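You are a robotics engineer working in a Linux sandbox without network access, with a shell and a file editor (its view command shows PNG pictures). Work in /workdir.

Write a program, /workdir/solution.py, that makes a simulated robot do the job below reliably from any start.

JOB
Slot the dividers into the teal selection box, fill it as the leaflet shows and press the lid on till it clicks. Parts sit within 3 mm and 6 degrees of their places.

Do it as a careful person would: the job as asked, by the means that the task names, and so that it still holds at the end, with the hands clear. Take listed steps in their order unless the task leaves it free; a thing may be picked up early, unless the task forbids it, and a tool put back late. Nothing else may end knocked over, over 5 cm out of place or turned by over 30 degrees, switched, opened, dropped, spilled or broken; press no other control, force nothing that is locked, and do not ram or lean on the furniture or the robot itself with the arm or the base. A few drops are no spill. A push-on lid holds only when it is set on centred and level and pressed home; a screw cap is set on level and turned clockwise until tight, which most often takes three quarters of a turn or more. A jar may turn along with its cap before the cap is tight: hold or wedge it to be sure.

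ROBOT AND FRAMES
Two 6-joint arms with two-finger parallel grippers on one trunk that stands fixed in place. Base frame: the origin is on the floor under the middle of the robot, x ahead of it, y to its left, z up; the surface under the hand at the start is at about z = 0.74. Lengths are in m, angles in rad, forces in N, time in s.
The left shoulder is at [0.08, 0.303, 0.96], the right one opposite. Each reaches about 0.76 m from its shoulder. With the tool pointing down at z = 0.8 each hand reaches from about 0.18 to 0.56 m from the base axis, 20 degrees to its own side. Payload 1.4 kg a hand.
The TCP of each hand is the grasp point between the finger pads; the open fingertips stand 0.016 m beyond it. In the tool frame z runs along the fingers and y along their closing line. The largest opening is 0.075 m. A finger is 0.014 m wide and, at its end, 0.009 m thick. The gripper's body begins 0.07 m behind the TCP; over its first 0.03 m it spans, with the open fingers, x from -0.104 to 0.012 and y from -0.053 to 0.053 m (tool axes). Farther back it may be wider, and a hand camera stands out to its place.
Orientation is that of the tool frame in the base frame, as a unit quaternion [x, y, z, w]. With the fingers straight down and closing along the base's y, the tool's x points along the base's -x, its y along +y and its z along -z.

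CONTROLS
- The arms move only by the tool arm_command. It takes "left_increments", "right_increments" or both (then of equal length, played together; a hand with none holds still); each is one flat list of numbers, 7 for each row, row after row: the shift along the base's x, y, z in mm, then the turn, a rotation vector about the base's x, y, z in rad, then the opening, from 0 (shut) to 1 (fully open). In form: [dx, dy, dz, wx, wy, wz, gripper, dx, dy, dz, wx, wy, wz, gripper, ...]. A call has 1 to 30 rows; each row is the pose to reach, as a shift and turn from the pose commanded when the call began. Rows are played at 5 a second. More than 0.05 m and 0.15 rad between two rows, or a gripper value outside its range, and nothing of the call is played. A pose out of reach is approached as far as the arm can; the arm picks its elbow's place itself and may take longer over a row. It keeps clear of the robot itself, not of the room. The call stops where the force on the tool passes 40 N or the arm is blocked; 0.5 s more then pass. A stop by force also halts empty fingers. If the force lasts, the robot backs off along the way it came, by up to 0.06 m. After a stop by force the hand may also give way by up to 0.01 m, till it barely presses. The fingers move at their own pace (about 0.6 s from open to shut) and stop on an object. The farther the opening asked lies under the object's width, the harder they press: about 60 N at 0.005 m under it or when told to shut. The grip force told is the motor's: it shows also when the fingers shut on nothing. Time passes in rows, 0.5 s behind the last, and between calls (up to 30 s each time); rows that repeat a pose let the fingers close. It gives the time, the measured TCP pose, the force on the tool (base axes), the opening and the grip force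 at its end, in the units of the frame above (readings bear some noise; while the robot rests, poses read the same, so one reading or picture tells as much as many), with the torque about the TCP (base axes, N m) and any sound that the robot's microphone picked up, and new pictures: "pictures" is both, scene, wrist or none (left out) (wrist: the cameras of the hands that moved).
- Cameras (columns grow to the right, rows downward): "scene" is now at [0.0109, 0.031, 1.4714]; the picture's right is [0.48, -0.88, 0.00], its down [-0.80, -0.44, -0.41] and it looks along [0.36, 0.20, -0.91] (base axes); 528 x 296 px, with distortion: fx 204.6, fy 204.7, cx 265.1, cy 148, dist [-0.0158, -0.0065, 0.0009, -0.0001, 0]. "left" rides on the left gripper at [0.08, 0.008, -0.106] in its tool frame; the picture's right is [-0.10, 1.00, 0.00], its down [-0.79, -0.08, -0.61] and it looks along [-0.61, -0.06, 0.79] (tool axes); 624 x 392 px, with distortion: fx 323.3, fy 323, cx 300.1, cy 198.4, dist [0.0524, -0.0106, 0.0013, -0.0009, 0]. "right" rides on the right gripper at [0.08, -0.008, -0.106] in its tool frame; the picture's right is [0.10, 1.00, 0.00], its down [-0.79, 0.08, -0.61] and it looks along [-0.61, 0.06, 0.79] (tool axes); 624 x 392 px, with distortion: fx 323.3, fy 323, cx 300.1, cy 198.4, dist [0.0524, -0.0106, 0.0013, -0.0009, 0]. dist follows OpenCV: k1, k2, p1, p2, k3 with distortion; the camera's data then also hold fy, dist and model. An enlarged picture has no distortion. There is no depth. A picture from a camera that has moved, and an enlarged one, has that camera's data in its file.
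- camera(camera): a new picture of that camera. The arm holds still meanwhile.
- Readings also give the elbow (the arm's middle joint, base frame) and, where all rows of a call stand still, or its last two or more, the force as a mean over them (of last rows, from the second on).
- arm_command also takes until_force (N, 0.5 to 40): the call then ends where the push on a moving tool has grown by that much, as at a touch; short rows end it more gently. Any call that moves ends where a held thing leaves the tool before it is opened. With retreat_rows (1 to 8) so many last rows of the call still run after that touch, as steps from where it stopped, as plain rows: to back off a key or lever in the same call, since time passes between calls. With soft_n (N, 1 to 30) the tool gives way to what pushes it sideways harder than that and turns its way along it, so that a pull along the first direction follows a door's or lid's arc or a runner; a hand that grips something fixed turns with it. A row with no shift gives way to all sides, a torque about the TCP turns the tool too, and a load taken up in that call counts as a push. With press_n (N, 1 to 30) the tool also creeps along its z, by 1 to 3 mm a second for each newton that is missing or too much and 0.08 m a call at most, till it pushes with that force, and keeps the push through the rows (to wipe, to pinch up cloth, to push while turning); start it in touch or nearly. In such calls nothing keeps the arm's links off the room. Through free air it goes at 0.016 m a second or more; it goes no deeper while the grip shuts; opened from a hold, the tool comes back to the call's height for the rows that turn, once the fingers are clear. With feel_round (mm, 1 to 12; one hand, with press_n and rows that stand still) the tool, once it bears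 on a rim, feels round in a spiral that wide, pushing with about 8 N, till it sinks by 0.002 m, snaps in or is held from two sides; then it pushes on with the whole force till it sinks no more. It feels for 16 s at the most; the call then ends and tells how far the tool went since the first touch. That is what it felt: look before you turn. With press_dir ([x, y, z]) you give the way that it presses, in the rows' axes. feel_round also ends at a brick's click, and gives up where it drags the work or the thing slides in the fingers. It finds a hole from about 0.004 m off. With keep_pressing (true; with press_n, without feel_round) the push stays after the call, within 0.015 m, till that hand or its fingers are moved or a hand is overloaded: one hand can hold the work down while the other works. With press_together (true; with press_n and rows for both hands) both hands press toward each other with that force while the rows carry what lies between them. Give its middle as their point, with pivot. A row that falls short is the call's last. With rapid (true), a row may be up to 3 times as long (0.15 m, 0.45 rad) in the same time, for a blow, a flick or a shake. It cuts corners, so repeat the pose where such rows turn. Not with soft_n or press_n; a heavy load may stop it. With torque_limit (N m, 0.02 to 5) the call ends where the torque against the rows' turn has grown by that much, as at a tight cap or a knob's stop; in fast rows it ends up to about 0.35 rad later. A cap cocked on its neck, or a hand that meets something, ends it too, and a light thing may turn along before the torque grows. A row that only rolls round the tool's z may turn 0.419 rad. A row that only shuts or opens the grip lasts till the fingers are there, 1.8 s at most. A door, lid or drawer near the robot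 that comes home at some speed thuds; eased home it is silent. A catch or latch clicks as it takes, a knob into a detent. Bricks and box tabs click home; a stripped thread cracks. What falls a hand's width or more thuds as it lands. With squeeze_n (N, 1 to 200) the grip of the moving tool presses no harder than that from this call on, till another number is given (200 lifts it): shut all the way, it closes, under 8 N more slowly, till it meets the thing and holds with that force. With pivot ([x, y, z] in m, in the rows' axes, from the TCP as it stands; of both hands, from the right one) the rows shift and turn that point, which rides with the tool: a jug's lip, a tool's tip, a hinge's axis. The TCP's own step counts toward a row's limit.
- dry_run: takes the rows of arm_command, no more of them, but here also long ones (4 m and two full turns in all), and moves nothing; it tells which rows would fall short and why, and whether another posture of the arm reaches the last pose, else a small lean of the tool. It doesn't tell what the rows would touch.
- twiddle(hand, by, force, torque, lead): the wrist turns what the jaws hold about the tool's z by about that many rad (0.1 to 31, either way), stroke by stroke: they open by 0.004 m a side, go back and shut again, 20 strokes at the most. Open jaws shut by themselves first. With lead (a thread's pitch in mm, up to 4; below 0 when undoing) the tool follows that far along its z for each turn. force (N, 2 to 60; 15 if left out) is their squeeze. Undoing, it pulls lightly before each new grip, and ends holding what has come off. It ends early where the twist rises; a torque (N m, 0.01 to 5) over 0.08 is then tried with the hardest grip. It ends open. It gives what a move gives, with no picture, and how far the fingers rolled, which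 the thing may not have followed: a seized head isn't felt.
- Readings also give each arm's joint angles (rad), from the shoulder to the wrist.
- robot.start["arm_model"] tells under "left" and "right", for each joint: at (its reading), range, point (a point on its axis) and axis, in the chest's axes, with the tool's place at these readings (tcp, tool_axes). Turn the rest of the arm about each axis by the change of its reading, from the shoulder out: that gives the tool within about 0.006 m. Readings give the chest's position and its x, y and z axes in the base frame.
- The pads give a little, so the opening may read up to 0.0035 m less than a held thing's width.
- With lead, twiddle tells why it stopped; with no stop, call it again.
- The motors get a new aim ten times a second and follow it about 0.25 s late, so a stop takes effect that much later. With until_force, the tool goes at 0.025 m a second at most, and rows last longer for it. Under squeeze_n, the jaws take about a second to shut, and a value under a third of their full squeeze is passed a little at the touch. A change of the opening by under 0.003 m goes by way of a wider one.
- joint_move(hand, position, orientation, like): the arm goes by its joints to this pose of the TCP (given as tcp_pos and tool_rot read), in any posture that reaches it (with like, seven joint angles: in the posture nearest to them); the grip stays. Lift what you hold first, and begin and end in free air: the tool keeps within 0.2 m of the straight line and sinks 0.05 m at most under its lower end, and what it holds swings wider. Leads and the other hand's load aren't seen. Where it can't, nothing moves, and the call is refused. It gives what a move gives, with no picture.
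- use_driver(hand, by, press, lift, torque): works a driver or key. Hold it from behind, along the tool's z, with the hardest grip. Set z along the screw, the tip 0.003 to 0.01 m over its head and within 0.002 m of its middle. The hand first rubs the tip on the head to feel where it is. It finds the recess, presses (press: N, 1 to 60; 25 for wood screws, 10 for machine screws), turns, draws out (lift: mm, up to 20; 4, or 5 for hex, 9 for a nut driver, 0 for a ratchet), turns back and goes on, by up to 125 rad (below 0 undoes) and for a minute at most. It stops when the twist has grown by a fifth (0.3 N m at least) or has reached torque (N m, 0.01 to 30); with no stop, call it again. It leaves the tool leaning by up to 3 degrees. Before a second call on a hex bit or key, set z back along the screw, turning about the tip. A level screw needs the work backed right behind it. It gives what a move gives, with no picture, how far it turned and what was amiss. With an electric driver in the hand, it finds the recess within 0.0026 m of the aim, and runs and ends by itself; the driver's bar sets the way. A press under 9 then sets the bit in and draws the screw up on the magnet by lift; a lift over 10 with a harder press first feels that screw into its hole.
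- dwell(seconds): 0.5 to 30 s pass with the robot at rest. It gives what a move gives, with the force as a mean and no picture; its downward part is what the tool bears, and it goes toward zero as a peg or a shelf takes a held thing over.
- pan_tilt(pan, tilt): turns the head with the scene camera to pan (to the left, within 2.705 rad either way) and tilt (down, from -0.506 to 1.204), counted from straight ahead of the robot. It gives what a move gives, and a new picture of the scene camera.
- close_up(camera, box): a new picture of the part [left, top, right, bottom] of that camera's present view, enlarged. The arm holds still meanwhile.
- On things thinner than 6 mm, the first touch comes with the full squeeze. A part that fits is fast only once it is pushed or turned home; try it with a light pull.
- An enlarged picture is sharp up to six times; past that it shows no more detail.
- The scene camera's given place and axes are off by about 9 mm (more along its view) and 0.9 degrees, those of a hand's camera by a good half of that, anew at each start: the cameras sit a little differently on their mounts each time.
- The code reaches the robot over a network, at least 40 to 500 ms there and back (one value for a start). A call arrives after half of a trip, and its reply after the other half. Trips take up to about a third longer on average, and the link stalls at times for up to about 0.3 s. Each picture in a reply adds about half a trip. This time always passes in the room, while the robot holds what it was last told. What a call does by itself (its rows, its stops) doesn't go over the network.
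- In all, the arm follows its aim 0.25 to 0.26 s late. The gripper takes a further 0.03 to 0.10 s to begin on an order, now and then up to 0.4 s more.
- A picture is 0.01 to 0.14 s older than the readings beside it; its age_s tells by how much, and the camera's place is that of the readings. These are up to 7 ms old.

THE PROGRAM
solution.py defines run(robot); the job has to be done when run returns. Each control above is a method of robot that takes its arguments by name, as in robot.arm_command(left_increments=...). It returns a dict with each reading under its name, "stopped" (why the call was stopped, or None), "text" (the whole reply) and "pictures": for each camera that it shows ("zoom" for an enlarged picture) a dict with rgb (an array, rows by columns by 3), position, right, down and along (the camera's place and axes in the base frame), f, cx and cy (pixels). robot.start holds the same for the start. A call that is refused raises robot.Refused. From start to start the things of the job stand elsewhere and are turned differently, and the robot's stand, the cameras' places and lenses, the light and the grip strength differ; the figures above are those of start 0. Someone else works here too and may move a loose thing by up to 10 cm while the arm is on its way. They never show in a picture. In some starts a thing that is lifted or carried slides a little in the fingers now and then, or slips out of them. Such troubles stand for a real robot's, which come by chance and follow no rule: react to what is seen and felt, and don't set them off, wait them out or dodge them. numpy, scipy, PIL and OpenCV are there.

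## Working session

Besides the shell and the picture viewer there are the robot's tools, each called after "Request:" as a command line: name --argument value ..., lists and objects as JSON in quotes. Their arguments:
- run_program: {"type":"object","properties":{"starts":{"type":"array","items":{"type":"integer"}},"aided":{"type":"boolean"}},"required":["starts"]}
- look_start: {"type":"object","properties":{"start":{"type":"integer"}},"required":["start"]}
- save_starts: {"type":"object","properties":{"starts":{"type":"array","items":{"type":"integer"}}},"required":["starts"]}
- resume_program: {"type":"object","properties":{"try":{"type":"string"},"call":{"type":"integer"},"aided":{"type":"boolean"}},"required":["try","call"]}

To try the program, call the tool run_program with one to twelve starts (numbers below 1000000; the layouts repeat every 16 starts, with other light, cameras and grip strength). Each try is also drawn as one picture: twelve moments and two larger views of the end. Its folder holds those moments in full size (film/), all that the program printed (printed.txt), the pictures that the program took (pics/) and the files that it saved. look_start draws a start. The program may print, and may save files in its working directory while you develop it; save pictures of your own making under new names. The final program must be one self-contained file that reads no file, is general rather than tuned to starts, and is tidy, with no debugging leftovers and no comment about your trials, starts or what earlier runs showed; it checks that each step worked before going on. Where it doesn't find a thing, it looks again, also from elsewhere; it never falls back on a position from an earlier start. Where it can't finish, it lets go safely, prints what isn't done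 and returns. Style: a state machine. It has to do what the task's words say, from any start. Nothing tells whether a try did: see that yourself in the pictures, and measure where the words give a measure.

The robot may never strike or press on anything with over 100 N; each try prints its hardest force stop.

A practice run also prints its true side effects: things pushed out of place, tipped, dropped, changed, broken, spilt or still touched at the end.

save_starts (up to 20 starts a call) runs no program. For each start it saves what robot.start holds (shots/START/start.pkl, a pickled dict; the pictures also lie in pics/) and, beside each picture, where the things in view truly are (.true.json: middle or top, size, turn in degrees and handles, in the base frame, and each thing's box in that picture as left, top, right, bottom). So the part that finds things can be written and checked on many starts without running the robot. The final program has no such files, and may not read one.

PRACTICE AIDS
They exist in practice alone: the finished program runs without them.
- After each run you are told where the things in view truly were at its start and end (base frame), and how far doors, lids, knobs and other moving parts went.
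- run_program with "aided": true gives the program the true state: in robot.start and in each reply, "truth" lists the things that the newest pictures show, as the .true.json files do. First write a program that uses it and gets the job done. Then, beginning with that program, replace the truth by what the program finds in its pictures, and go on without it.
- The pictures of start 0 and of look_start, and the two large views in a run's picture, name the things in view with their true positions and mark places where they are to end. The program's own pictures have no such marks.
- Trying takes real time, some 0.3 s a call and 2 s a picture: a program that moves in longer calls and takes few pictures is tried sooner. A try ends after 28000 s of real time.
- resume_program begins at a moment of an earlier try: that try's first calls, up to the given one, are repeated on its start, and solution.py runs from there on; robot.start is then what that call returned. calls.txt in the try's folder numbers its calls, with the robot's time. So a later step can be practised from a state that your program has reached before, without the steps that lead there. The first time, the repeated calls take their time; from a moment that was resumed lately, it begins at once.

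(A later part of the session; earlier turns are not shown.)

```bash
cd /workdir && cat s/d_arm.py s/c_parts.py
```

```text
# ---------------------------------------------------------------- the arms

JOINTS = [0, 1, 3, 4, 5, 6]
FRICTION = np.array([8.5, 26, 23, 24, 20, 15]) * 1e-3
BACKLASH = np.array([3, 1, 0, 2, 3, 1.6]) * 1e-3
WANDER = 2.5e-3
PLATE_EDGE, PLATE_TOP = 0.171, 0.856


class Halted(Exception):
    """The robot stopped a move before its end."""


def hand_parts(opening):
    """Points that outline the fingers, the gripper's body, the wrist and the camera, in the tool's frame."""
    def block(xs, ys, zs):
        return np.array([[x, y, z] for x in xs for y in ys for z in zs]) * MM

    half = opening / 2 / MM
    fingers = [np.concatenate([block((7, -8 - 0.9 * (16 - z)), (side * half, side * (half + 3 + 0.38 * (16 - z))), [z])
                               for z in range(16, -71, -8)]) for side in (-1, 1)]
    body = min(half + 35, 53)
    return fingers + [block((12, -104), (-body, body), (-75, -105)),
                      block((-6, -82), (-36, 36), (-105, -230)),
                      block((66, 108), (-26, 26), (-94, -138)),
                      np.r_[block([88], (-16, 16), [-120]), block([0], (-16, 16), [-200])]]


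BULK = np.clip(np.concatenate(hand_parts(60 * MM)), [-1, -58 * MM, -1], [1, 58 * MM, 1])


def clearance(T):
    """How far a hand at a pose keeps from the plate that carries the arms."""
    points = apply(T, BULK)
    return np.min(points[points[:, 2] < PLATE_TOP, 0], initial=1.0) - PLATE_EDGE


class Chain:
    """An arm's kinematics as the motors read them."""

    def __init__(self, start, side):
        model, chest = start["arm_model"][side], np.array(start["chest position"])
        self.home = np.array(model["at"])[JOINTS]
        self.points = np.array(model["point"])[JOINTS] + chest
        self.axes = unit(np.array(model["axis"], float)[JOINTS])
        self.limits = np.array(model["range"])[JOINTS]
        self.tool = frame(model["tcp"] + chest, Rotation.from_matrix(np.array(model["tool_axes"]).T).as_matrix())

    def forward(self, q):
        """The tool's pose and its Jacobian."""
        R, p, axes, points = np.eye(3), np.zeros(3), [], []
        for axis, point, angle in zip(self.axes, self.points, q - self.home):
            axes.append(R @ axis)
            points.append(R @ point + p)
            R = R @ turn(axis * angle)
            p = points[-1] - R @ point
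        T = frame(p, R) @ self.tool
        return T, np.vstack([np.cross(axes, T[:3, 3] - points).T, np.transpose(axes)])

    def seed(self, T):
        heading = np.arctan2(*(T[1::-1, 3] - self.points[0, 1::-1]))
        return np.array([heading, 1.0, 1.2, 0.9, np.pi / 2, wrap(heading - np.arctan2(-T[0, 1], T[1, 1]))])

    def solve(self, T, q=None):
        q = self.seed(T) if q is None else q.copy()
        for _ in range(25):
            F, J = self.forward(q)
            miss = np.r_[T[:3, 3] - F[:3, 3], turn_vector(T[:3, :3] @ F[:3, :3].T)]
            if np.abs(miss).max() < 1e-5:
                break
            step = np.linalg.solve(J.T @ J + 1e-5 * np.eye(6), J.T @ miss)
            q += step * min(1, 0.4 / np.abs(step).max())
        return np.r_[q[:5], wrap(q[5])]


class Arm:
    """One arm. A Kalman filter, fed by the hand's camera, tells where the tool truly is for a
    reading. Moves lead each joint by its friction and droop, which are learnt on the way."""

    def __init__(self, robot, side):
        self.robot, self.side = robot, side
        self.chain = Chain(robot.start, side)
        self.leads = np.array([-FRICTION, FRICTION])
        self.read(robot.start)
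        self.aim = None
        self.opening = FULL_OPENING
        self.sense = np.zeros(6)
        tool = frame(robot.start[side + "_tcp_pos"], Rotation.from_quat(robot.start[side + "_tool_rot"]).as_matrix())
        self.mount = inverse(tool) @ View(robot.start["pictures"][side]).pose
        # Errors: joint zeros, their passing part, backlash, droop, the arm's foot and the tool.
        self.errors = np.r_[np.zeros(12), -BACKLASH, np.zeros(18)]
        self.doubt = spread([0.03] * 6, [WANDER] * 6, [0.0015] * 6, [0.03] * 6,
                            [0.015] * 3, [0.025] * 3, [0.002] * 3, [0.01] * 3)
        self.last_look = self.q

    def read(self, reply):
        self.q = np.array(reply[self.side + "_joint angles"])[JOINTS]
        self.width = reply[self.side + "_grip_width"]
        self.pinch = reply[self.side + "_finger_force"]
        self.torque = np.array(reply[self.side + "_ft_torque"])
        self.heard = reply.get("text", "")
        self.force = np.array(reply[self.side + "_contact_force"])  #DBG

    # -- where the tool truly is

    def model(self, q, sense):
        """The tool's true pose at a reading, and its derivative by the errors."""
        lever = self.chain.forward(q)[1][2]
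        terms = np.hstack([np.eye(6), np.eye(6), np.diag(sense), np.diag(lever)])
        T, J = self.chain.forward(q + terms @ self.errors[:24])
        foot = self.chain.points[0]
        T = frame(foot) @ from_twist(self.errors[24:30]) @ frame(-foot) @ T @ from_twist(self.errors[30:])
        by_foot = np.eye(6)
        by_foot[:3, 3:] = -skew(T[:3, 3] - foot)
        return T, np.hstack([J @ terms, by_foot, np.kron(np.eye(2), T[:3, :3])])

    @property
    def pose(self):
        return self.model(self.q, self.sense)[0]

    def joints_for(self, T, sense=np.zeros(6), q=None, rounds=3):
        q = self.chain.solve(T) if q is None else q
        for _ in range(rounds):
            q = self.chain.solve(T @ inverse(self.model(q, sense)[0]) @ self.chain.forward(q)[0], q)
        return q

    def strain(self, T):
        """A cost for a pose, which grows as the elbow stretches and is infinite out of reach."""
        q = self.joints_for(T, rounds=1)
        slack = np.min([q - self.chain.limits[:, 0], self.chain.limits[:, 1] - q])
        miss = np.abs(to_twist(inverse(T) @ self.model(q, np.zeros(6))[0])).max()
        if miss > 0.015 or slack < 0.06 or q[2] < 0.7 or clearance(self.chain.forward(q)[0]) < 0:
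            return np.inf
        return 1.2 * max(0.0, 1.15 - q[2]) + 3 * max(0.0, 0.9 - q[2])

    def reaches(self, T):
        return self.strain(T) < np.inf

    # -- seeing

    def look(self):
        view = View(self.robot.camera(camera=self.side)["pictures"][self.side])
        view.reading = (self.q, self.sense.copy())
        view.pose = self.pose @ self.mount
        self.hide_hand(view, self.width)
        return view

    def hide_hand(self, view, width):
        view.hidden[:] = 0
        eye = inverse(self.mount)
        edges = finger_edges(width)
        for finger in (edges[:3], edges[3:]):
            points = np.concatenate([edge.points for edge in finger])
            inner = np.c_[np.full(2, FINGER_FRONT * MM), np.full(2, points[-1, 1]), [FINGER_TIP, -0.05]]
            base = [FINGER_FRONT * MM, points[-1, 1] + np.sign(points[-1, 1]) * 34 * MM, -0.07]
            for part in (points[points[:, 2] > -0.008], np.r_[points[points[:, 2] < 0.0], [base]]):
                view.hide(apply(eye, np.r_[part, inner]), 4)
        view.hidden[int(0.8 * view.size[1]):] = 1

    def hide_in(self, view):
        """Mark this hand in another camera's view."""
        for points in hand_parts(self.width):
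            view.hide(apply(inverse(view.pose) @ self.pose, points), 2)

    def find_mount(self, views):
        """Place the camera on the hand by the open fingers' outline in the mean of some pictures."""
        mean = View({**views[0].picture, "rgb": np.mean([view.rgb for view in views], 0)})
        mean.hidden[int(0.79 * mean.size[1]):] = 1
        edges = finger_edges(FULL_OPENING)
        points = np.concatenate([e.points for e in edges])
        side = np.concatenate([e.outward[:, 1] for e in edges])
        slope = cv2.Sobel(cv2.GaussianBlur(mean.rgb.mean(2), (0, 0), 2), cv2.CV_32F, 1, 0)
        shifts = np.stack(np.meshgrid(*[steps_to(24 * MM, 1.5 * MM)] * 3), -1).reshape(-1, 3)
        eye = inverse(self.mount)
        uv = mean.project(apply(eye, points + shifts[:, None]))
        votes = np.clip(map_coordinates(slope, [uv[..., 1], uv[..., 0]], order=0, mode="nearest") * side, -20, 60)
        guesses = [eye @ frame(shift) for shift in shifts[np.argsort(-votes.sum(1))[:5]]]
        fit = best_fit(mean, lambda _: edges, eye, spread([6 * MM] * 3, [0.008] * 3), guesses, (6, 4, 2.5, 2))
        dbg("mount", self.side, fit.shift * 1000, "share %.2f" % fit.share)  #DBG
        if fit.share > 0.7:
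            self.mount = inverse(fit.T)
        return fit.share > 0.7

    def measure(self, view, pose, model, free, least, guesses=(None,), reaches=REACHES):
        """Fit a thing that is expected at `pose`, give or take the covariance `free`.
        A good fit also corrects the arm's errors. Returns the thing's pose, or None."""
        q, sense = view.reading
        fade = np.ones(36)
        fade[6:12] = np.exp(-np.linalg.norm(q - self.last_look) / 0.3)
        self.errors, self.last_look = self.errors * fade, q
        self.doubt = self.doubt * np.outer(fade, fade) + np.diag(1 - fade ** 2) * WANDER ** 2
        tool, H = self.model(q, sense)
        carry = np.eye(6)
        carry[:3, 3:] = -skew(pose[:3, 3] - tool[:3, 3])
        H = np.kron(np.eye(2), pose[:3, :3].T) @ carry @ H
        doubt = H @ self.doubt @ H.T + free + spread([0.15 * MM] * 3, [0.0015] * 3)
        fit = best_fit(view, model, inverse(tool @ self.mount) @ pose, doubt, guesses, reaches)
        self.last_fit = fit  #DBG
        if fit.share < least or fit.surprise > 8:
            return None
        gain = self.doubt @ H.T @ np.linalg.inv(doubt)
        self.errors = self.errors - gain @ fit.shift
        self.doubt = self.doubt - gain @ (doubt - fit.doubt) @ gain.T
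        view.pose = self.model(q, sense)[0] @ self.mount
        return pose @ from_twist(free @ np.linalg.solve(doubt, fit.shift))

    # -- moving

    def resync(self):
        """Command the pose that is read, so that the commanded pose is known again."""
        self.aim = self.chain.forward(self.q)[0]
        with suppress(self.robot.Refused):
            self.read(self.robot.joint_move(hand=self.side, position=self.aim[:3, 3].tolist(),
                                            orientation=Rotation.from_matrix(self.aim[:3, :3]).as_quat().tolist(),
                                            like=np.insert(self.q, 2, 0).tolist()))

    def play(self, aims, opening=None, **options):
        """Play joint aims, one a row."""
        if opening is not None:
            self.opening = opening
        if self.aim is None:
            self.resync()
        rows, last = [], self.aim
        for q in aims:
            T = self.chain.forward(q)[0]
            T[0, 3] -= min(clearance(T), 0.0)
            shift, spin = T[:3, 3] - last[:3, 3], turn_vector(T[:3, :3] @ last[:3, :3].T)
            parts = int(max(np.linalg.norm(shift) / 0.048, np.linalg.norm(spin) / 0.145)) + 1
            for part in np.arange(1, parts + 1) / parts:
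                rows.append(frame(last[:3, 3] + shift * part, turn(spin * part) @ last[:3, :3]))
            last = T
        for first in range(0, len(rows), 30):
            batch = rows[first:first + 30]
            numbers = [np.r_[(T[:3, 3] - self.aim[:3, 3]) / MM, turn_vector(T[:3, :3] @ self.aim[:3, :3].T),
                             np.clip(self.opening / FULL_OPENING, 0, 1)] for T in batch]
            reply = self.robot.arm_command(**{self.side + "_increments": np.ravel(numbers).tolist()},
                                           pictures="none", **options)
            self.read(reply)
            self.aim = batch[-1]
            dbg_reply(self, reply)  #DBG
            if reply["stopped"] or "approached as far" in reply["text"]:
                self.aim = None
                raise Halted(reply["stopped"] or "out of reach")

    def lead(self, sense):
        """By how much the aims must lead the readings for the joints to slide in a sense."""
        return self.leads.mean(0) + sense * np.ptp(self.leads, axis=0) / 2

    def follow(self, path, rate, hold=1, **options):
        """Make the joints follow a path of readings; learn at a rate from where they end."""
        path = np.array(path)
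        steps = gaussian_filter1d(np.diff(np.r_[[self.q], path], axis=0), 0.8, axis=0, mode="nearest")
        senses = np.clip(steps * len(path) / 0.002, -1, 1)
        for sense in senses:
            self.sense = np.where(np.abs(sense) > 0.9, np.sign(sense), self.sense)
        aims = list(path + self.lead(senses))
        self.play(aims + aims[-1:] * hold, **options)
        nominal = np.array([-FRICTION, FRICTION])
        self.leads += rate * (path[-1] - self.q) * (senses[-1] * [[-1], [1]] > 0.9)
        self.leads = nominal + np.clip(self.leads - nominal, -0.9 * FRICTION, 0.9 * FRICTION)
        dbg("follow", self.side, (self.q - path[-1]) * 1000, "leads", np.round(self.leads * 1000).astype(int).tolist(), lvl=3)  #DBG

    def go(self, T, pace=0.03, **options):
        """Move to a true pose, to within a few millimetres. The joints turn evenly, and so does the height change."""
        goal = self.joints_for(T)
        ends = [self.chain.forward(q)[0] for q in (self.q, goal)]
        count = int(max(np.linalg.norm(ends[1][:3, 3] - ends[0][:3, 3]), np.abs(goal - self.q).max() / 3) / pace) + 2
        path = []
        for part in np.arange(1, count + 1) / count:
            part = (part + np.sin(np.pi * part / 2) ** 2) / 2
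            q = self.q + (goal - self.q) * part
            between = self.chain.forward(q)[0]
            between[2, 3] = ends[0][2, 3] + (ends[1][2, 3] - ends[0][2, 3]) * part
            path.append(self.chain.solve(between, q))
        self.follow(path, 0.3, **options)

    def line(self, T, pace=0.003, rate=0.6, **options):
        """Move the tool slowly along a straight line to a true pose."""
        start = self.pose
        gap = to_twist(inverse(start) @ T)
        count = int(max(np.linalg.norm(gap[:3]), 0.1 * np.linalg.norm(gap[3:])) / pace) + 2
        change = self.joints_for(T, self.sense, self.q) - self.q
        sense = np.where(np.abs(change) > 0.004, np.sign(change), self.sense)
        path, q = [], self.q
        for part in np.arange(1, count + 1) / count:
            q = self.joints_for(start @ from_twist(gap * part), sense, q, rounds=2)
            path.append(q)
        self.follow(path, rate, **options)

    def trim(self, T, within=0.5 * MM, most=20 * MM):
        """Take up a small miss in x, y and heading with the wrist, whose joints slip in the finest steps."""
        for attempt in range(6):
            pose, J = self.model(self.q, self.sense)
            miss = np.r_[(T - pose)[:2, 3], turn_vector(T[:3, :3] @ pose[:3, :3].T)[2]]
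            dbg("trim", miss * 1000, lvl=3)  #DBG
            if not within * (1 + attempt / 5) < np.linalg.norm(miss * [1, 1, 0.07]) < most:
                break
            step = np.r_[0, 0, 0, np.linalg.solve(J[np.ix_([0, 1, 5], [3, 4, 5])], miss)]
            sense = np.where(np.abs(step) > 0.0015, np.sign(step), self.sense)
            step = (step - self.errors[12:18] * (sense - self.sense)) * (np.abs(step) > 0.0015)
            self.follow([self.q + np.sign(step) * np.maximum(0.85 * np.abs(step), 0.002)], 0.7, hold=2)

    def grip(self, opening, rows=4, **options):
        """Work the fingers, or press, with the joints at ease."""
        self.play([self.q + self.lead(0)] * rows, opening, **options)

    def shut(self, grip):
        """Close the fingers, and wait till they rest on what is between them."""
        for attempt in range(7):
            before = self.width
            with suppress(Halted):
                self.grip(grip.stop, 3, squeeze_n=grip.squeeze + 0.1 * max(0, attempt - 1))
                dbg("clasp %.1f/%.1f" % (self.width * 1000, self.pinch), lvl=2)  #DBG
                if abs(self.width - before) < 0.4 * MM and self.width < grip.most:
                    return

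    def clasp(self, grip):
        """Take hold. A light hold is taken afresh, as a harder squeeze would come in a jerk that crushes cake."""
        self.shut(grip)
        for _ in range(3):
            if not grip.light < self.width < grip.most:
                break
            self.grip(self.width + 12 * MM, 3)
            self.shut(grip)

    def holds(self, grip):
        return grip.least < self.width < grip.most + 3 * MM and (self.width > grip.stop + 1.5 * MM or self.pinch > 1.5)


# ---------------------------------------------------------------- the parts and the fingers

TABLE = 0.74
SIDES = np.array([X, Y, -X, -Y])

# The box's frame lies in the middle of its rim, at the rim's top.
BOX_TOP = TABLE + 45 * MM
BOX_HALF, RIM_RADIUS, BOX_DEPTH = 81 * MM, 1.5 * MM, 35.5 * MM
SLOT, CELL = 26 * MM, 52.3 * MM
DIVIDER = np.array([155, 3, 22]) * MM
BROWNIE, BROWNIE_HEIGHT = 40 * MM, 30 * MM
LID_HALF = 84.3 * MM
RACK_TOP, RACKED_TOP, TRAYED_TOP = TABLE + 12 * MM, TABLE + 30 * MM, TABLE + 33.5 * MM

# A finger's edges in the tool's frame (mm); y counts outward from its pad.
FINGER_FRONT = 6.0
FINGER_OUTER = np.array([[-36, -24, -14, -6, -2, 2, 8, 14], [17.2, 12.27, 8.0, 5.81, 5.32, 4.58, 3.53, 2.48]])
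FINGER_BACK = np.array([[-40, -30, -20, -10, 0, 8, 15], [-65.9, -51.4, -38.1, -29.5, -19.9, -12.9, -7.0],
                        [1.68, 2.39, 0.94, 0.43, -0.31, -0.42, -0.31]])
FINGER_TIP = 16 * MM
FULL_OPENING = 75 * MM


def square(half, steps):
    """Points on the sides of a level square, at some steps from the middle of each."""
    return np.concatenate([normal * half + steps[:, None] * np.cross(Z, normal) for normal in SIDES])


def finger_edges(opening):
    edges = []
    for side in (-1, 1):
        z = np.linspace(13, -35, 25)
        outer = np.c_[np.full(25, FINGER_FRONT), side * np.interp(z, *FINGER_OUTER), z]
        z = np.linspace(13, -39, 18)
        back = np.c_[np.interp(z, *FINGER_BACK[:2]), side * np.interp(z, *FINGER_BACK[::2]), z]
        pad = side * Y * opening / 2
        for points, outward in ((outer, side * Y), (back, -side * Y)):
            edges.append(Edge(points * MM + pad, unit(np.gradient(points, axis=0)), outward, least=6))
        tip = np.array([FINGER_FRONT * MM, side * MM, FINGER_TIP]) + pad
        edges.append(Edge(np.tile(tip, (4, 1)), Y, Z, least=6))
    return edges


def box_edges(eye, tone=TEAL):
    """The rim's outline against what is not of its tone, and the light line round the floor."""
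    edges = []
    for normal in SIDES:
        along = np.cross(Z, normal)
        s = np.linspace(-72, 72, 37)[:, None] * MM
        axis = normal * (BOX_HALF - RIM_RADIUS) - Z * RIM_RADIUS
        outward = unit(np.cross(axis - eye, along))
        outward *= np.sign(outward @ normal)
        beyond = eye @ normal - (BOX_HALF - RIM_RADIUS)
        if beyond < -4 * MM:
            edges.append(Edge(axis + outward * RIM_RADIUS + s * along, along, outward, tone))
        elif beyond > 4 * MM:
            edges.append(Edge(axis - outward * RIM_RADIUS + s * along, along, -outward, Y))
        if beyond < -20 * MM:
            floor = normal * 77.1 * MM - Z * 34.5 * MM + s[np.abs(np.abs(s[:, 0]) - SLOT) > 9 * MM] * along
            at_rim = floor + (eye - floor) * (-floor[:, 2:] / (eye[2] - floor[:, 2:]))
            edges.append(Edge(floor[np.abs(at_rim[:, :2]).max(1) < 76 * MM], along, normal, X, 0.8, line=True))
    return edges


def aim_at_box(view, T):
    """Turn the box's expected pose T in the camera's frame till it covers the teal patch."""
    corners = np.array([[x, y, z] for x in (-1, 1) for y in (-1, 1) for z in (-0.4, 0)]) * BOX_HALF
    outline = np.concatenate([np.linspace(a, b, 9) for a in corners for b in corners])
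    step, pad = 4, 18
    small = view.size // step
    shape = np.zeros(small[::-1] + 2 * pad, np.float32)
    hull = cv2.convexHull(np.round(view.project(apply(T, outline)) / step + pad).astype(np.int32))
    cv2.fillConvexPoly(shape, hull, 1)
    teal = np.where(view.rgb @ TEAL > 0.12 * view.rgb[..., 1] + 3, 1.0, -1.0) * (view.hidden == 0)
    teal = cv2.resize(teal.astype(np.float32), tuple(small.tolist()), interpolation=cv2.INTER_AREA)
    best = cv2.minMaxLoc(cv2.matchTemplate(shape, teal, cv2.TM_CCORR))[3]
    du, dv = (pad - np.array(best)) * step / view.focal
    return frame(R=turn([-dv, du, 0])) @ T


def box_guesses(view, T, span):
    """Poses near T that cover the teal patch, from nearer to farther by a part `span` of the distance."""
    return [aim_at_box(view, frame(k * T[:3, 3]) @ T) for k in steps_to(span, span / 3)]


def teal_share(view, T):
    """The part of the box's rim, at the pose T in the camera's frame, that the picture shows as teal."""
    rim = square(BOX_HALF - RIM_RADIUS, steps_to(72 * MM, 4 * MM))
    return np.sum(view.tints_at(apply(view.pose @ T, rim))[:, 0] < -0.1) / len(rim)
```

```bash
cd /workdir && cat s/a_geo.py s/b_view.py; cat s/y_dbg.py
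```

```text
"""Slot the dividers into the teal selection box, fill it as the leaflet shows and press the lid on.

The head's camera finds the box and the loose parts. The arms' readings are too coarse for the
fits, so each hand's camera keeps track of where the hand truly is by the edges of the box and
the parts. The class Job holds the state machine; each part goes through the states

    choose > scout > take_aim > grasp > carry > align > (lower or press) > let_go > inspect

and a state whose check fails leads to one that mends it, or at last to give_up.
Poses are 4 x 4 matrices; a twist is a shift followed by a rotation vector.
"""

from collections import Counter, namedtuple
from contextlib import suppress
from functools import cached_property, partial

import cv2
import numpy as np
from scipy.ndimage import gaussian_filter1d, map_coordinates, maximum_filter
from scipy.spatial.transform import Rotation

X, Y, Z = np.eye(3)
MM = 0.001


# ---------------------------------------------------------------- geometry

def turn(w):
    return cv2.Rodrigues(np.asarray(w, float))[0]


def turn_vector(R):
    return Rotation.from_matrix(R).as_rotvec()


def frame(p=(0, 0, 0), R=None):
    T = np.eye(4)
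    T[:3, 3] = p
    if R is not None:
        T[:3, :3] = R
    return T


def level(p, yaw=0.0):
    return frame(p, turn(Z * yaw))


def inverse(T):
    return frame(-T[:3, :3].T @ T[:3, 3], T[:3, :3].T)


def apply(T, points):
    return np.asarray(points, float) @ T[:3, :3].T + T[:3, 3]


def from_twist(v):
    return frame(v[:3], turn(v[3:]))


def to_twist(T):
    return np.r_[T[:3, 3], turn_vector(T[:3, :3])]


def raised(T, height):
    return frame(Z * height) @ T


def yaw_of(T):
    return np.arctan2(T[1, 0], T[0, 0])


def wrap(angle, period=2 * np.pi):
    return (angle + period / 2) % period - period / 2


def unit(v):
    return v / np.maximum(np.linalg.norm(v, axis=-1, keepdims=True), 1e-12)


def skew(v):
    return np.cross(np.eye(3), v)


def spread(*sigmas):
    return np.diag(np.square(np.hstack(sigmas)))


def hand_down(p, yaw=0.0, pitch=0.0):
    """Tool pose with the fingers down; pitch leans them away from the hand's camera."""
    return frame(p, turn(Z * yaw) @ turn(-Y * pitch) @ np.diag([-1.0, 1.0, -1.0]))


# ---------------------------------------------------------------- pictures and edge fitting

TEAL, DUSKY = np.array([-1.0, 0.5, 0.5]), np.array([-1.0, 0.3, 0.3])
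LIGHT = np.array([0.4, 0.3, 0.3])

# How many pixels to either side of a model's edges the rounds of a fit look.
REACHES, FAR_REACHES = (8, 4, 2.5, 2), (20, 12, 6, 4, 2.5, 2)


class View:
    """A picture with its lens, its place in the world and the pixels hidden by the hand."""

    def __init__(self, picture):
        self.picture = picture
        self.rgb = np.asarray(picture["rgb"], np.float32)
        self.size = np.array(self.rgb.shape[1::-1])
        axes = np.array([picture["right"], picture["down"], picture["along"]]).T
        self.pose = frame(picture["position"], Rotation.from_matrix(axes).as_matrix())
        self.focal = np.array([picture["f"], picture.get("fy", picture["f"])])
        self.centre = np.array([picture["cx"], picture["cy"]])
        self.dist = np.array(picture.get("dist", np.zeros(5)), float)
        self.hidden = np.zeros(self.rgb.shape[:2], np.uint8)
        self.reading = None

    @cached_property
    def slopes(self):
        soft = cv2.GaussianBlur(self.rgb, (0, 0), 1.2)
        return np.stack(np.gradient(soft, axis=(1, 0)), -1)

    @cached_property
    def tints(self):
        """Redness, yellowness and lightness in logarithms, less the picture's colour cast."""
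        tints = np.log(self.rgb + 10) @ np.float32([[1, 0, 1 / 3], [-1, 1, 1 / 3], [0, -1, 1 / 3]])
        hues, grey = tints[::4, ::4, :2].reshape(-1, 2), np.zeros(2)
        for radius in (0.25, 0.15, 0.1):
            near = np.linalg.norm(hues - grey, axis=1) < radius
            grey = np.median(hues[near], 0) if near.any() else grey
        return tints - np.float32([*grey, 0])

    def project(self, points):
        """Pixels of points that are given in the camera's frame."""
        depth = np.maximum(points[..., 2], 1e-3)
        x, y = (np.clip(points[..., i] / depth, -1.6, 1.6) for i in (0, 1))
        k1, k2, p1, p2, k3 = self.dist
        r2 = x * x + y * y
        k = 1 + r2 * (k1 + r2 * (k2 + r2 * k3))
        bent = [x * k + 2 * p1 * x * y + p2 * (r2 + 2 * x * x), y * k + p1 * (r2 + 2 * y * y) + 2 * p2 * x * y]
        return np.stack(bent, -1) * self.focal + self.centre

    def pixels(self, world_points):
        return self.project(apply(inverse(self.pose), world_points))

    def colours(self, uv):
        where = [uv[..., 1], uv[..., 0]]
        return np.stack([map_coordinates(self.rgb[..., c], where, order=1, mode="nearest") for c in range(3)], -1)

    def tints_at(self, world_points):
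        """The tints at those of some points that the picture shows."""
        uv = self.pixels(world_points)
        where = uv[self.shows(uv)].T[::-1]
        return np.stack([map_coordinates(self.tints[..., c], where, order=1) for c in range(3)], -1)

    def shows(self, uv):
        cell = np.clip(np.round(uv).astype(int), 0, self.size - 1)
        inside = np.all((uv > 3) & (uv < self.size - 4), -1)
        return inside & (self.hidden[cell[..., 1], cell[..., 0]] == 0)

    def hide(self, points, margin):
        """Mark the outline of points in the camera's frame as hidden."""
        hull = cv2.convexHull(np.round(self.project(points)).astype(np.int32))
        cv2.fillConvexPoly(self.hidden, hull, 1)
        cv2.polylines(self.hidden, [hull], True, 1, 2 * margin + 1)


class Edge:
    """Points along an edge of a model. Going outward the picture drops in `tone`, changes in any
    way if that is None, or has a thin bright line in it if `line` is set."""

    def __init__(self, points, along, outward, tone=None, least=2.5, line=False, span=1.5):
        self.points = points
        self.along, self.outward = (np.broadcast_to(v, points.shape) for v in (along, outward))
        self.tone, self.least, self.line, self.span = tone, least, line, span

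    def pictured(self, view, T):
        """The points that a view shows, their pixels, and the ways along and out across the edge."""
        uv = view.project(apply(T, self.points))
        seen = view.shows(uv)
        points, uv = self.points[seen], uv[seen]
        along = unit(view.project(apply(T, points + self.along[seen] * 1e-4)) - uv)
        across = along[:, ::-1] * [1, -1]
        outward = view.project(apply(T, points + self.outward[seen] * 1e-4)) - uv
        return points, uv, along, across * np.where(np.sum(across * outward, 1) < 0, -1, 1)[:, None]


def steps_to(span, step):
    count = int(round(span / step))
    return np.arange(-count, count + 1) * step


def search(view, T, model, *ranges):
    """The pose near T at which a model's edges stand out best. The ranges are (axis, values),
    with the axes of a twist: 0 to 2 shift and 3 to 5 turn."""
    grids = [[np.zeros(1)] * 3, [np.zeros(1)] * 3]
    for axis, values in ranges:
        grids[axis // 3][axis % 3] = values
    shifts, spins = (np.stack(np.meshgrid(*grid), -1).reshape(-1, 3) for grid in grids)
    best = (-np.inf, T)
    for spin in spins:
        turned = T @ frame(R=turn(spin))
        votes, count = np.zeros(len(shifts)), 10
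        for edge in model(inverse(turned)[:3, 3]):
            points, _, _, across = edge.pictured(view, turned)
            uv = view.project(apply(turned, points) + (shifts @ T[:3, :3].T)[:, None])
            cell = np.clip(np.round(uv).astype(int), 0, view.size - 1)
            slope = np.einsum("spcd,pd->spc", view.slopes[cell[..., 1], cell[..., 0]], across)
            strength = np.linalg.norm(slope, axis=2) if edge.tone is None else -slope @ edge.tone
            votes += np.sum(view.shows(uv) * strength / (np.abs(strength) + 3 * edge.least), 1)
            count += len(points)
        if votes.max() / count > best[0]:
            best = (votes.max() / count, T @ frame(shifts[np.argmax(votes)], turn(spin)))
    return best[1]


def trace(view, T, edge, reach):
    """Look for an edge within `reach` pixels of where the model's pose T puts it."""
    points, uv, along, across = edge.pictured(view, T)
    steps = np.arange(-reach - 4, reach + 4.1, 0.5)
    grid = uv[:, None] + steps[:, None] * across[:, None]
    strip = np.mean([view.colours(grid + k * along[:, None]) for k in np.arange(-edge.span, edge.span + 0.1, 1.5)], 0)
    if edge.line:
        strength = -4 * gaussian_filter1d(strip @ edge.tone, 2.4, axis=1, order=2)
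    else:
        slope = 2 * gaussian_filter1d(strip, 1.5, axis=1, order=1)
        strength = np.linalg.norm(slope, axis=2) if edge.tone is None else -slope @ edge.tone
    left, mid, right = strength[:, 7:-9], strength[:, 8:-8], strength[:, 9:-7]
    peaks = mid * ((mid >= left) & (mid > right) & (mid > edge.least))
    best = np.argmax(peaks / (1 + (steps[8:-8] / reach) ** 2), 1)
    rows = np.arange(len(points))
    a, b, c = left[rows, best], mid[rows, best], right[rows, best]
    offset = steps[8:-8][best] + np.clip(0.25 * (a - c) / np.minimum(a - 2 * b + c, -1e-6), -0.5, 0.5)
    hits = uv + offset[:, None] * across
    found = (peaks[rows, best] > 0) & view.shows(hits)
    return points[found], hits[found], across[found], len(points)


class Fit:
    """Pose T of a model in a camera's frame, from its edges and from an expected pose with the
    covariance `doubt`. `share` is the part of the visible edge points that agree with it."""

    def __init__(self, view, model, expected, doubt, guess, reaches):
        self.T = expected if guess is None else guess
        self.doubt, self.share, self.count = doubt, 0.0, 0
        prior = np.linalg.inv(doubt)
        for reach in reaches:
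            traces = [trace(view, self.T, edge, reach) for edge in model(inverse(self.T)[:3, 3])]
            if sum(len(t[0]) for t in traces) < 6:
                self.share, self.count = 0.0, 0
                break
            points, hits, across = (np.concatenate([t[i] for t in traces]) for i in range(3))
            scale = max(reach / 4, 0.5)

            def misses(T):
                return np.sum((view.project(apply(T, points)) - hits) * across, 1)

            for _ in range(4):
                miss = misses(self.T)
                J = np.array([misses(self.T @ from_twist(d)) - miss for d in 1e-6 * np.eye(6)]).T / 1e-6
                weight = 1 / (1 + (miss / scale) ** 2) / (1 + scale ** 2)
                self.doubt = np.linalg.inv(J.T @ (J * weight[:, None]) + prior)
                pull = J.T @ (weight * miss) + prior @ to_twist(inverse(expected) @ self.T)
                self.T = self.T @ from_twist(-self.doubt @ pull)
            self.count = int(np.sum(np.abs(misses(self.T)) < 1.0))
            self.share = self.count / sum(t[3] for t in traces)
        self.shift = to_twist(inverse(expected) @ self.T)
        self.surprise = float(np.sqrt(self.shift @ prior @ self.shift))


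def best_fit(view, model, expected, doubt, guesses=(None,), reaches=REACHES):
    """The fit, from one of several first guesses, that the most edge points agree with."""
    fit = max((Fit(view, model, expected, doubt, guess, reaches) for guess in guesses), key=lambda fit: fit.count)
    dbg_fit(view, fit, model)  #DBG
    return fit


import pickle, os, time
np.set_printoptions(precision=1, suppress=True, linewidth=200)
DBG = dict(level=0, n=0, draw=True, call=0, log=[])
def dbg(*a, lvl=1):
    s = ' '.join(str(x) for x in a)
    with open('dbg.txt', 'a') as f: f.write('%d %s\n' % (DBG['call'], s))
    if lvl <= DBG['level']: print(DBG['call'], s)
def dbg_reply(arm, r):
    extra = [l for l in r['text'].split('\n') if not l.startswith(('left_', 'right_', 'chest', 'head', 'clock', 'left joints', 'right joints', 'truth'))]
    if extra or r['stopped']: dbg('  !', r['stopped'], extra)
def dbg_fit(view, fit, model):
    if not DBG['draw']: return
    im = np.clip(view.rgb[..., ::-1], 0, 255).astype(np.uint8).copy()
    im[view.hidden > 0] = im[view.hidden > 0] * 0.8 + np.array([0, 0, 20])
    im = cv2.resize(im, None, fx=2, fy=2, interpolation=cv2.INTER_CUBIC)
    for e in model(inverse(fit.T)[:3, 3]):
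        if not len(e.points): continue
        for p in view.project(apply(fit.T, e.points)):
            cv2.circle(im, tuple(np.round(p * 2 + 0.5).astype(int).tolist()), 1, (0, 0, 255), -1)
        P, h, a, n = trace(view, fit.T, e, 2)
        m = np.abs(np.sum((view.project(apply(fit.T, P)) - h) * a, 1)) < 1
        for p in h[m]:
            cv2.circle(im, tuple(np.round(p * 2 + 0.5).astype(int).tolist()), 1, (0, 255, 0), -1)
    DBG['n'] += 1
    cv2.putText(im, 'share %.2f n %d' % (fit.share, fit.count), (5, 760), 0, 0.8, (0, 255, 255), 2)
    cv2.imwrite('fit%03d_%03d.jpg' % (DBG['call'], DBG['n']), im, [cv2.IMWRITE_JPEG_QUALITY, 80])
def dbg_keep(tag, **k):
    DBG['log'].append((DBG['call'], tag, pickle.loads(pickle.dumps(k))))
class Counted:
    def __init__(s, r): s._r = r; s.truth = {}
    def __getattr__(s, n):
        f = getattr(s._r, n)
        if not callable(f) or isinstance(f, type): return f
        def g(**k):
            DBG['call'] += 1
            r = f(**k)
            if 'left_finger_force' in r or 'right_finger_force' in r: s.last = r
            return r
        return g
def dbg_save():
    pickle.dump(DBG['log'], open('keep.pkl', 'wb'))
def dbg_state(job):
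    d = dict(job.__dict__); d.pop('robot'); d['move'] = None; d['holding'] = False; d['scene'] = (job.scene.picture, job.scene.pose)
    d['arms'] = [{k: v for k, v in a.__dict__.items() if k not in ('robot', 'chain', 'last_fit')} | {'chain': a.chain.__dict__} for a in job.arms]
    d['busy'] = job.busy and job.busy.side
    d['loose'] = [(p.kind.name, p.pose) for p in job.loose]; d['placed'] = [(LEAFLET.index(p), m.arm.side, m.place, m.pitch) for p, m in job.placed.items()]; d['audited'] = set(); d['fresh_start'] = None
    pickle.dump(d, open('state%03d.pkl' % DBG['call'], 'wb'))
def dbg_resume(robot, path):
    d = pickle.load(open(path, 'rb')); job = Job.__new__(Job); job.__dict__.update(d); job.robot = robot; job.arms = []
    for a in d['arms']:
        arm = Arm.__new__(Arm); arm.__dict__.update(a); arm.robot = robot; arm.chain = Chain.__new__(Chain); arm.chain.__dict__.update(a['chain']); arm.aim = None
        job.arms.append(arm)
    r = robot.dwell(seconds=0.5)
    for arm in job.arms: arm.read(r)
    job.busy = next((a for a in job.arms if a.side == d['busy']), None)
    job.scene = View(d['scene'][0]); job.scene.pose = d['scene'][1]
    kinds = {p.kind.name: p.kind for p in LEAFLET}
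    job.loose = [Part(kinds[n], T) for n, T in d['loose']]; job.placed = {}; job.fresh_start = job.survey
    for e in d['placed']:
        i, side, place, pitch = e if isinstance(e, tuple) else (e, 'left', job.box, 0)
        m = Move(job.arms[side == 'right'], LEAFLET[i], place, place, pitch); m.goal = LEAFLET[i]; job.placed[LEAFLET[i]] = m
    return job

def dbg_run(job, state):
    import traceback
    try:
        job.run(state)
    except Exception as e:
        dbg(traceback.format_exc()); print('CRASH', repr(e), traceback.extract_tb(e.__traceback__)[-1][1:3])
    dbg_save()
```

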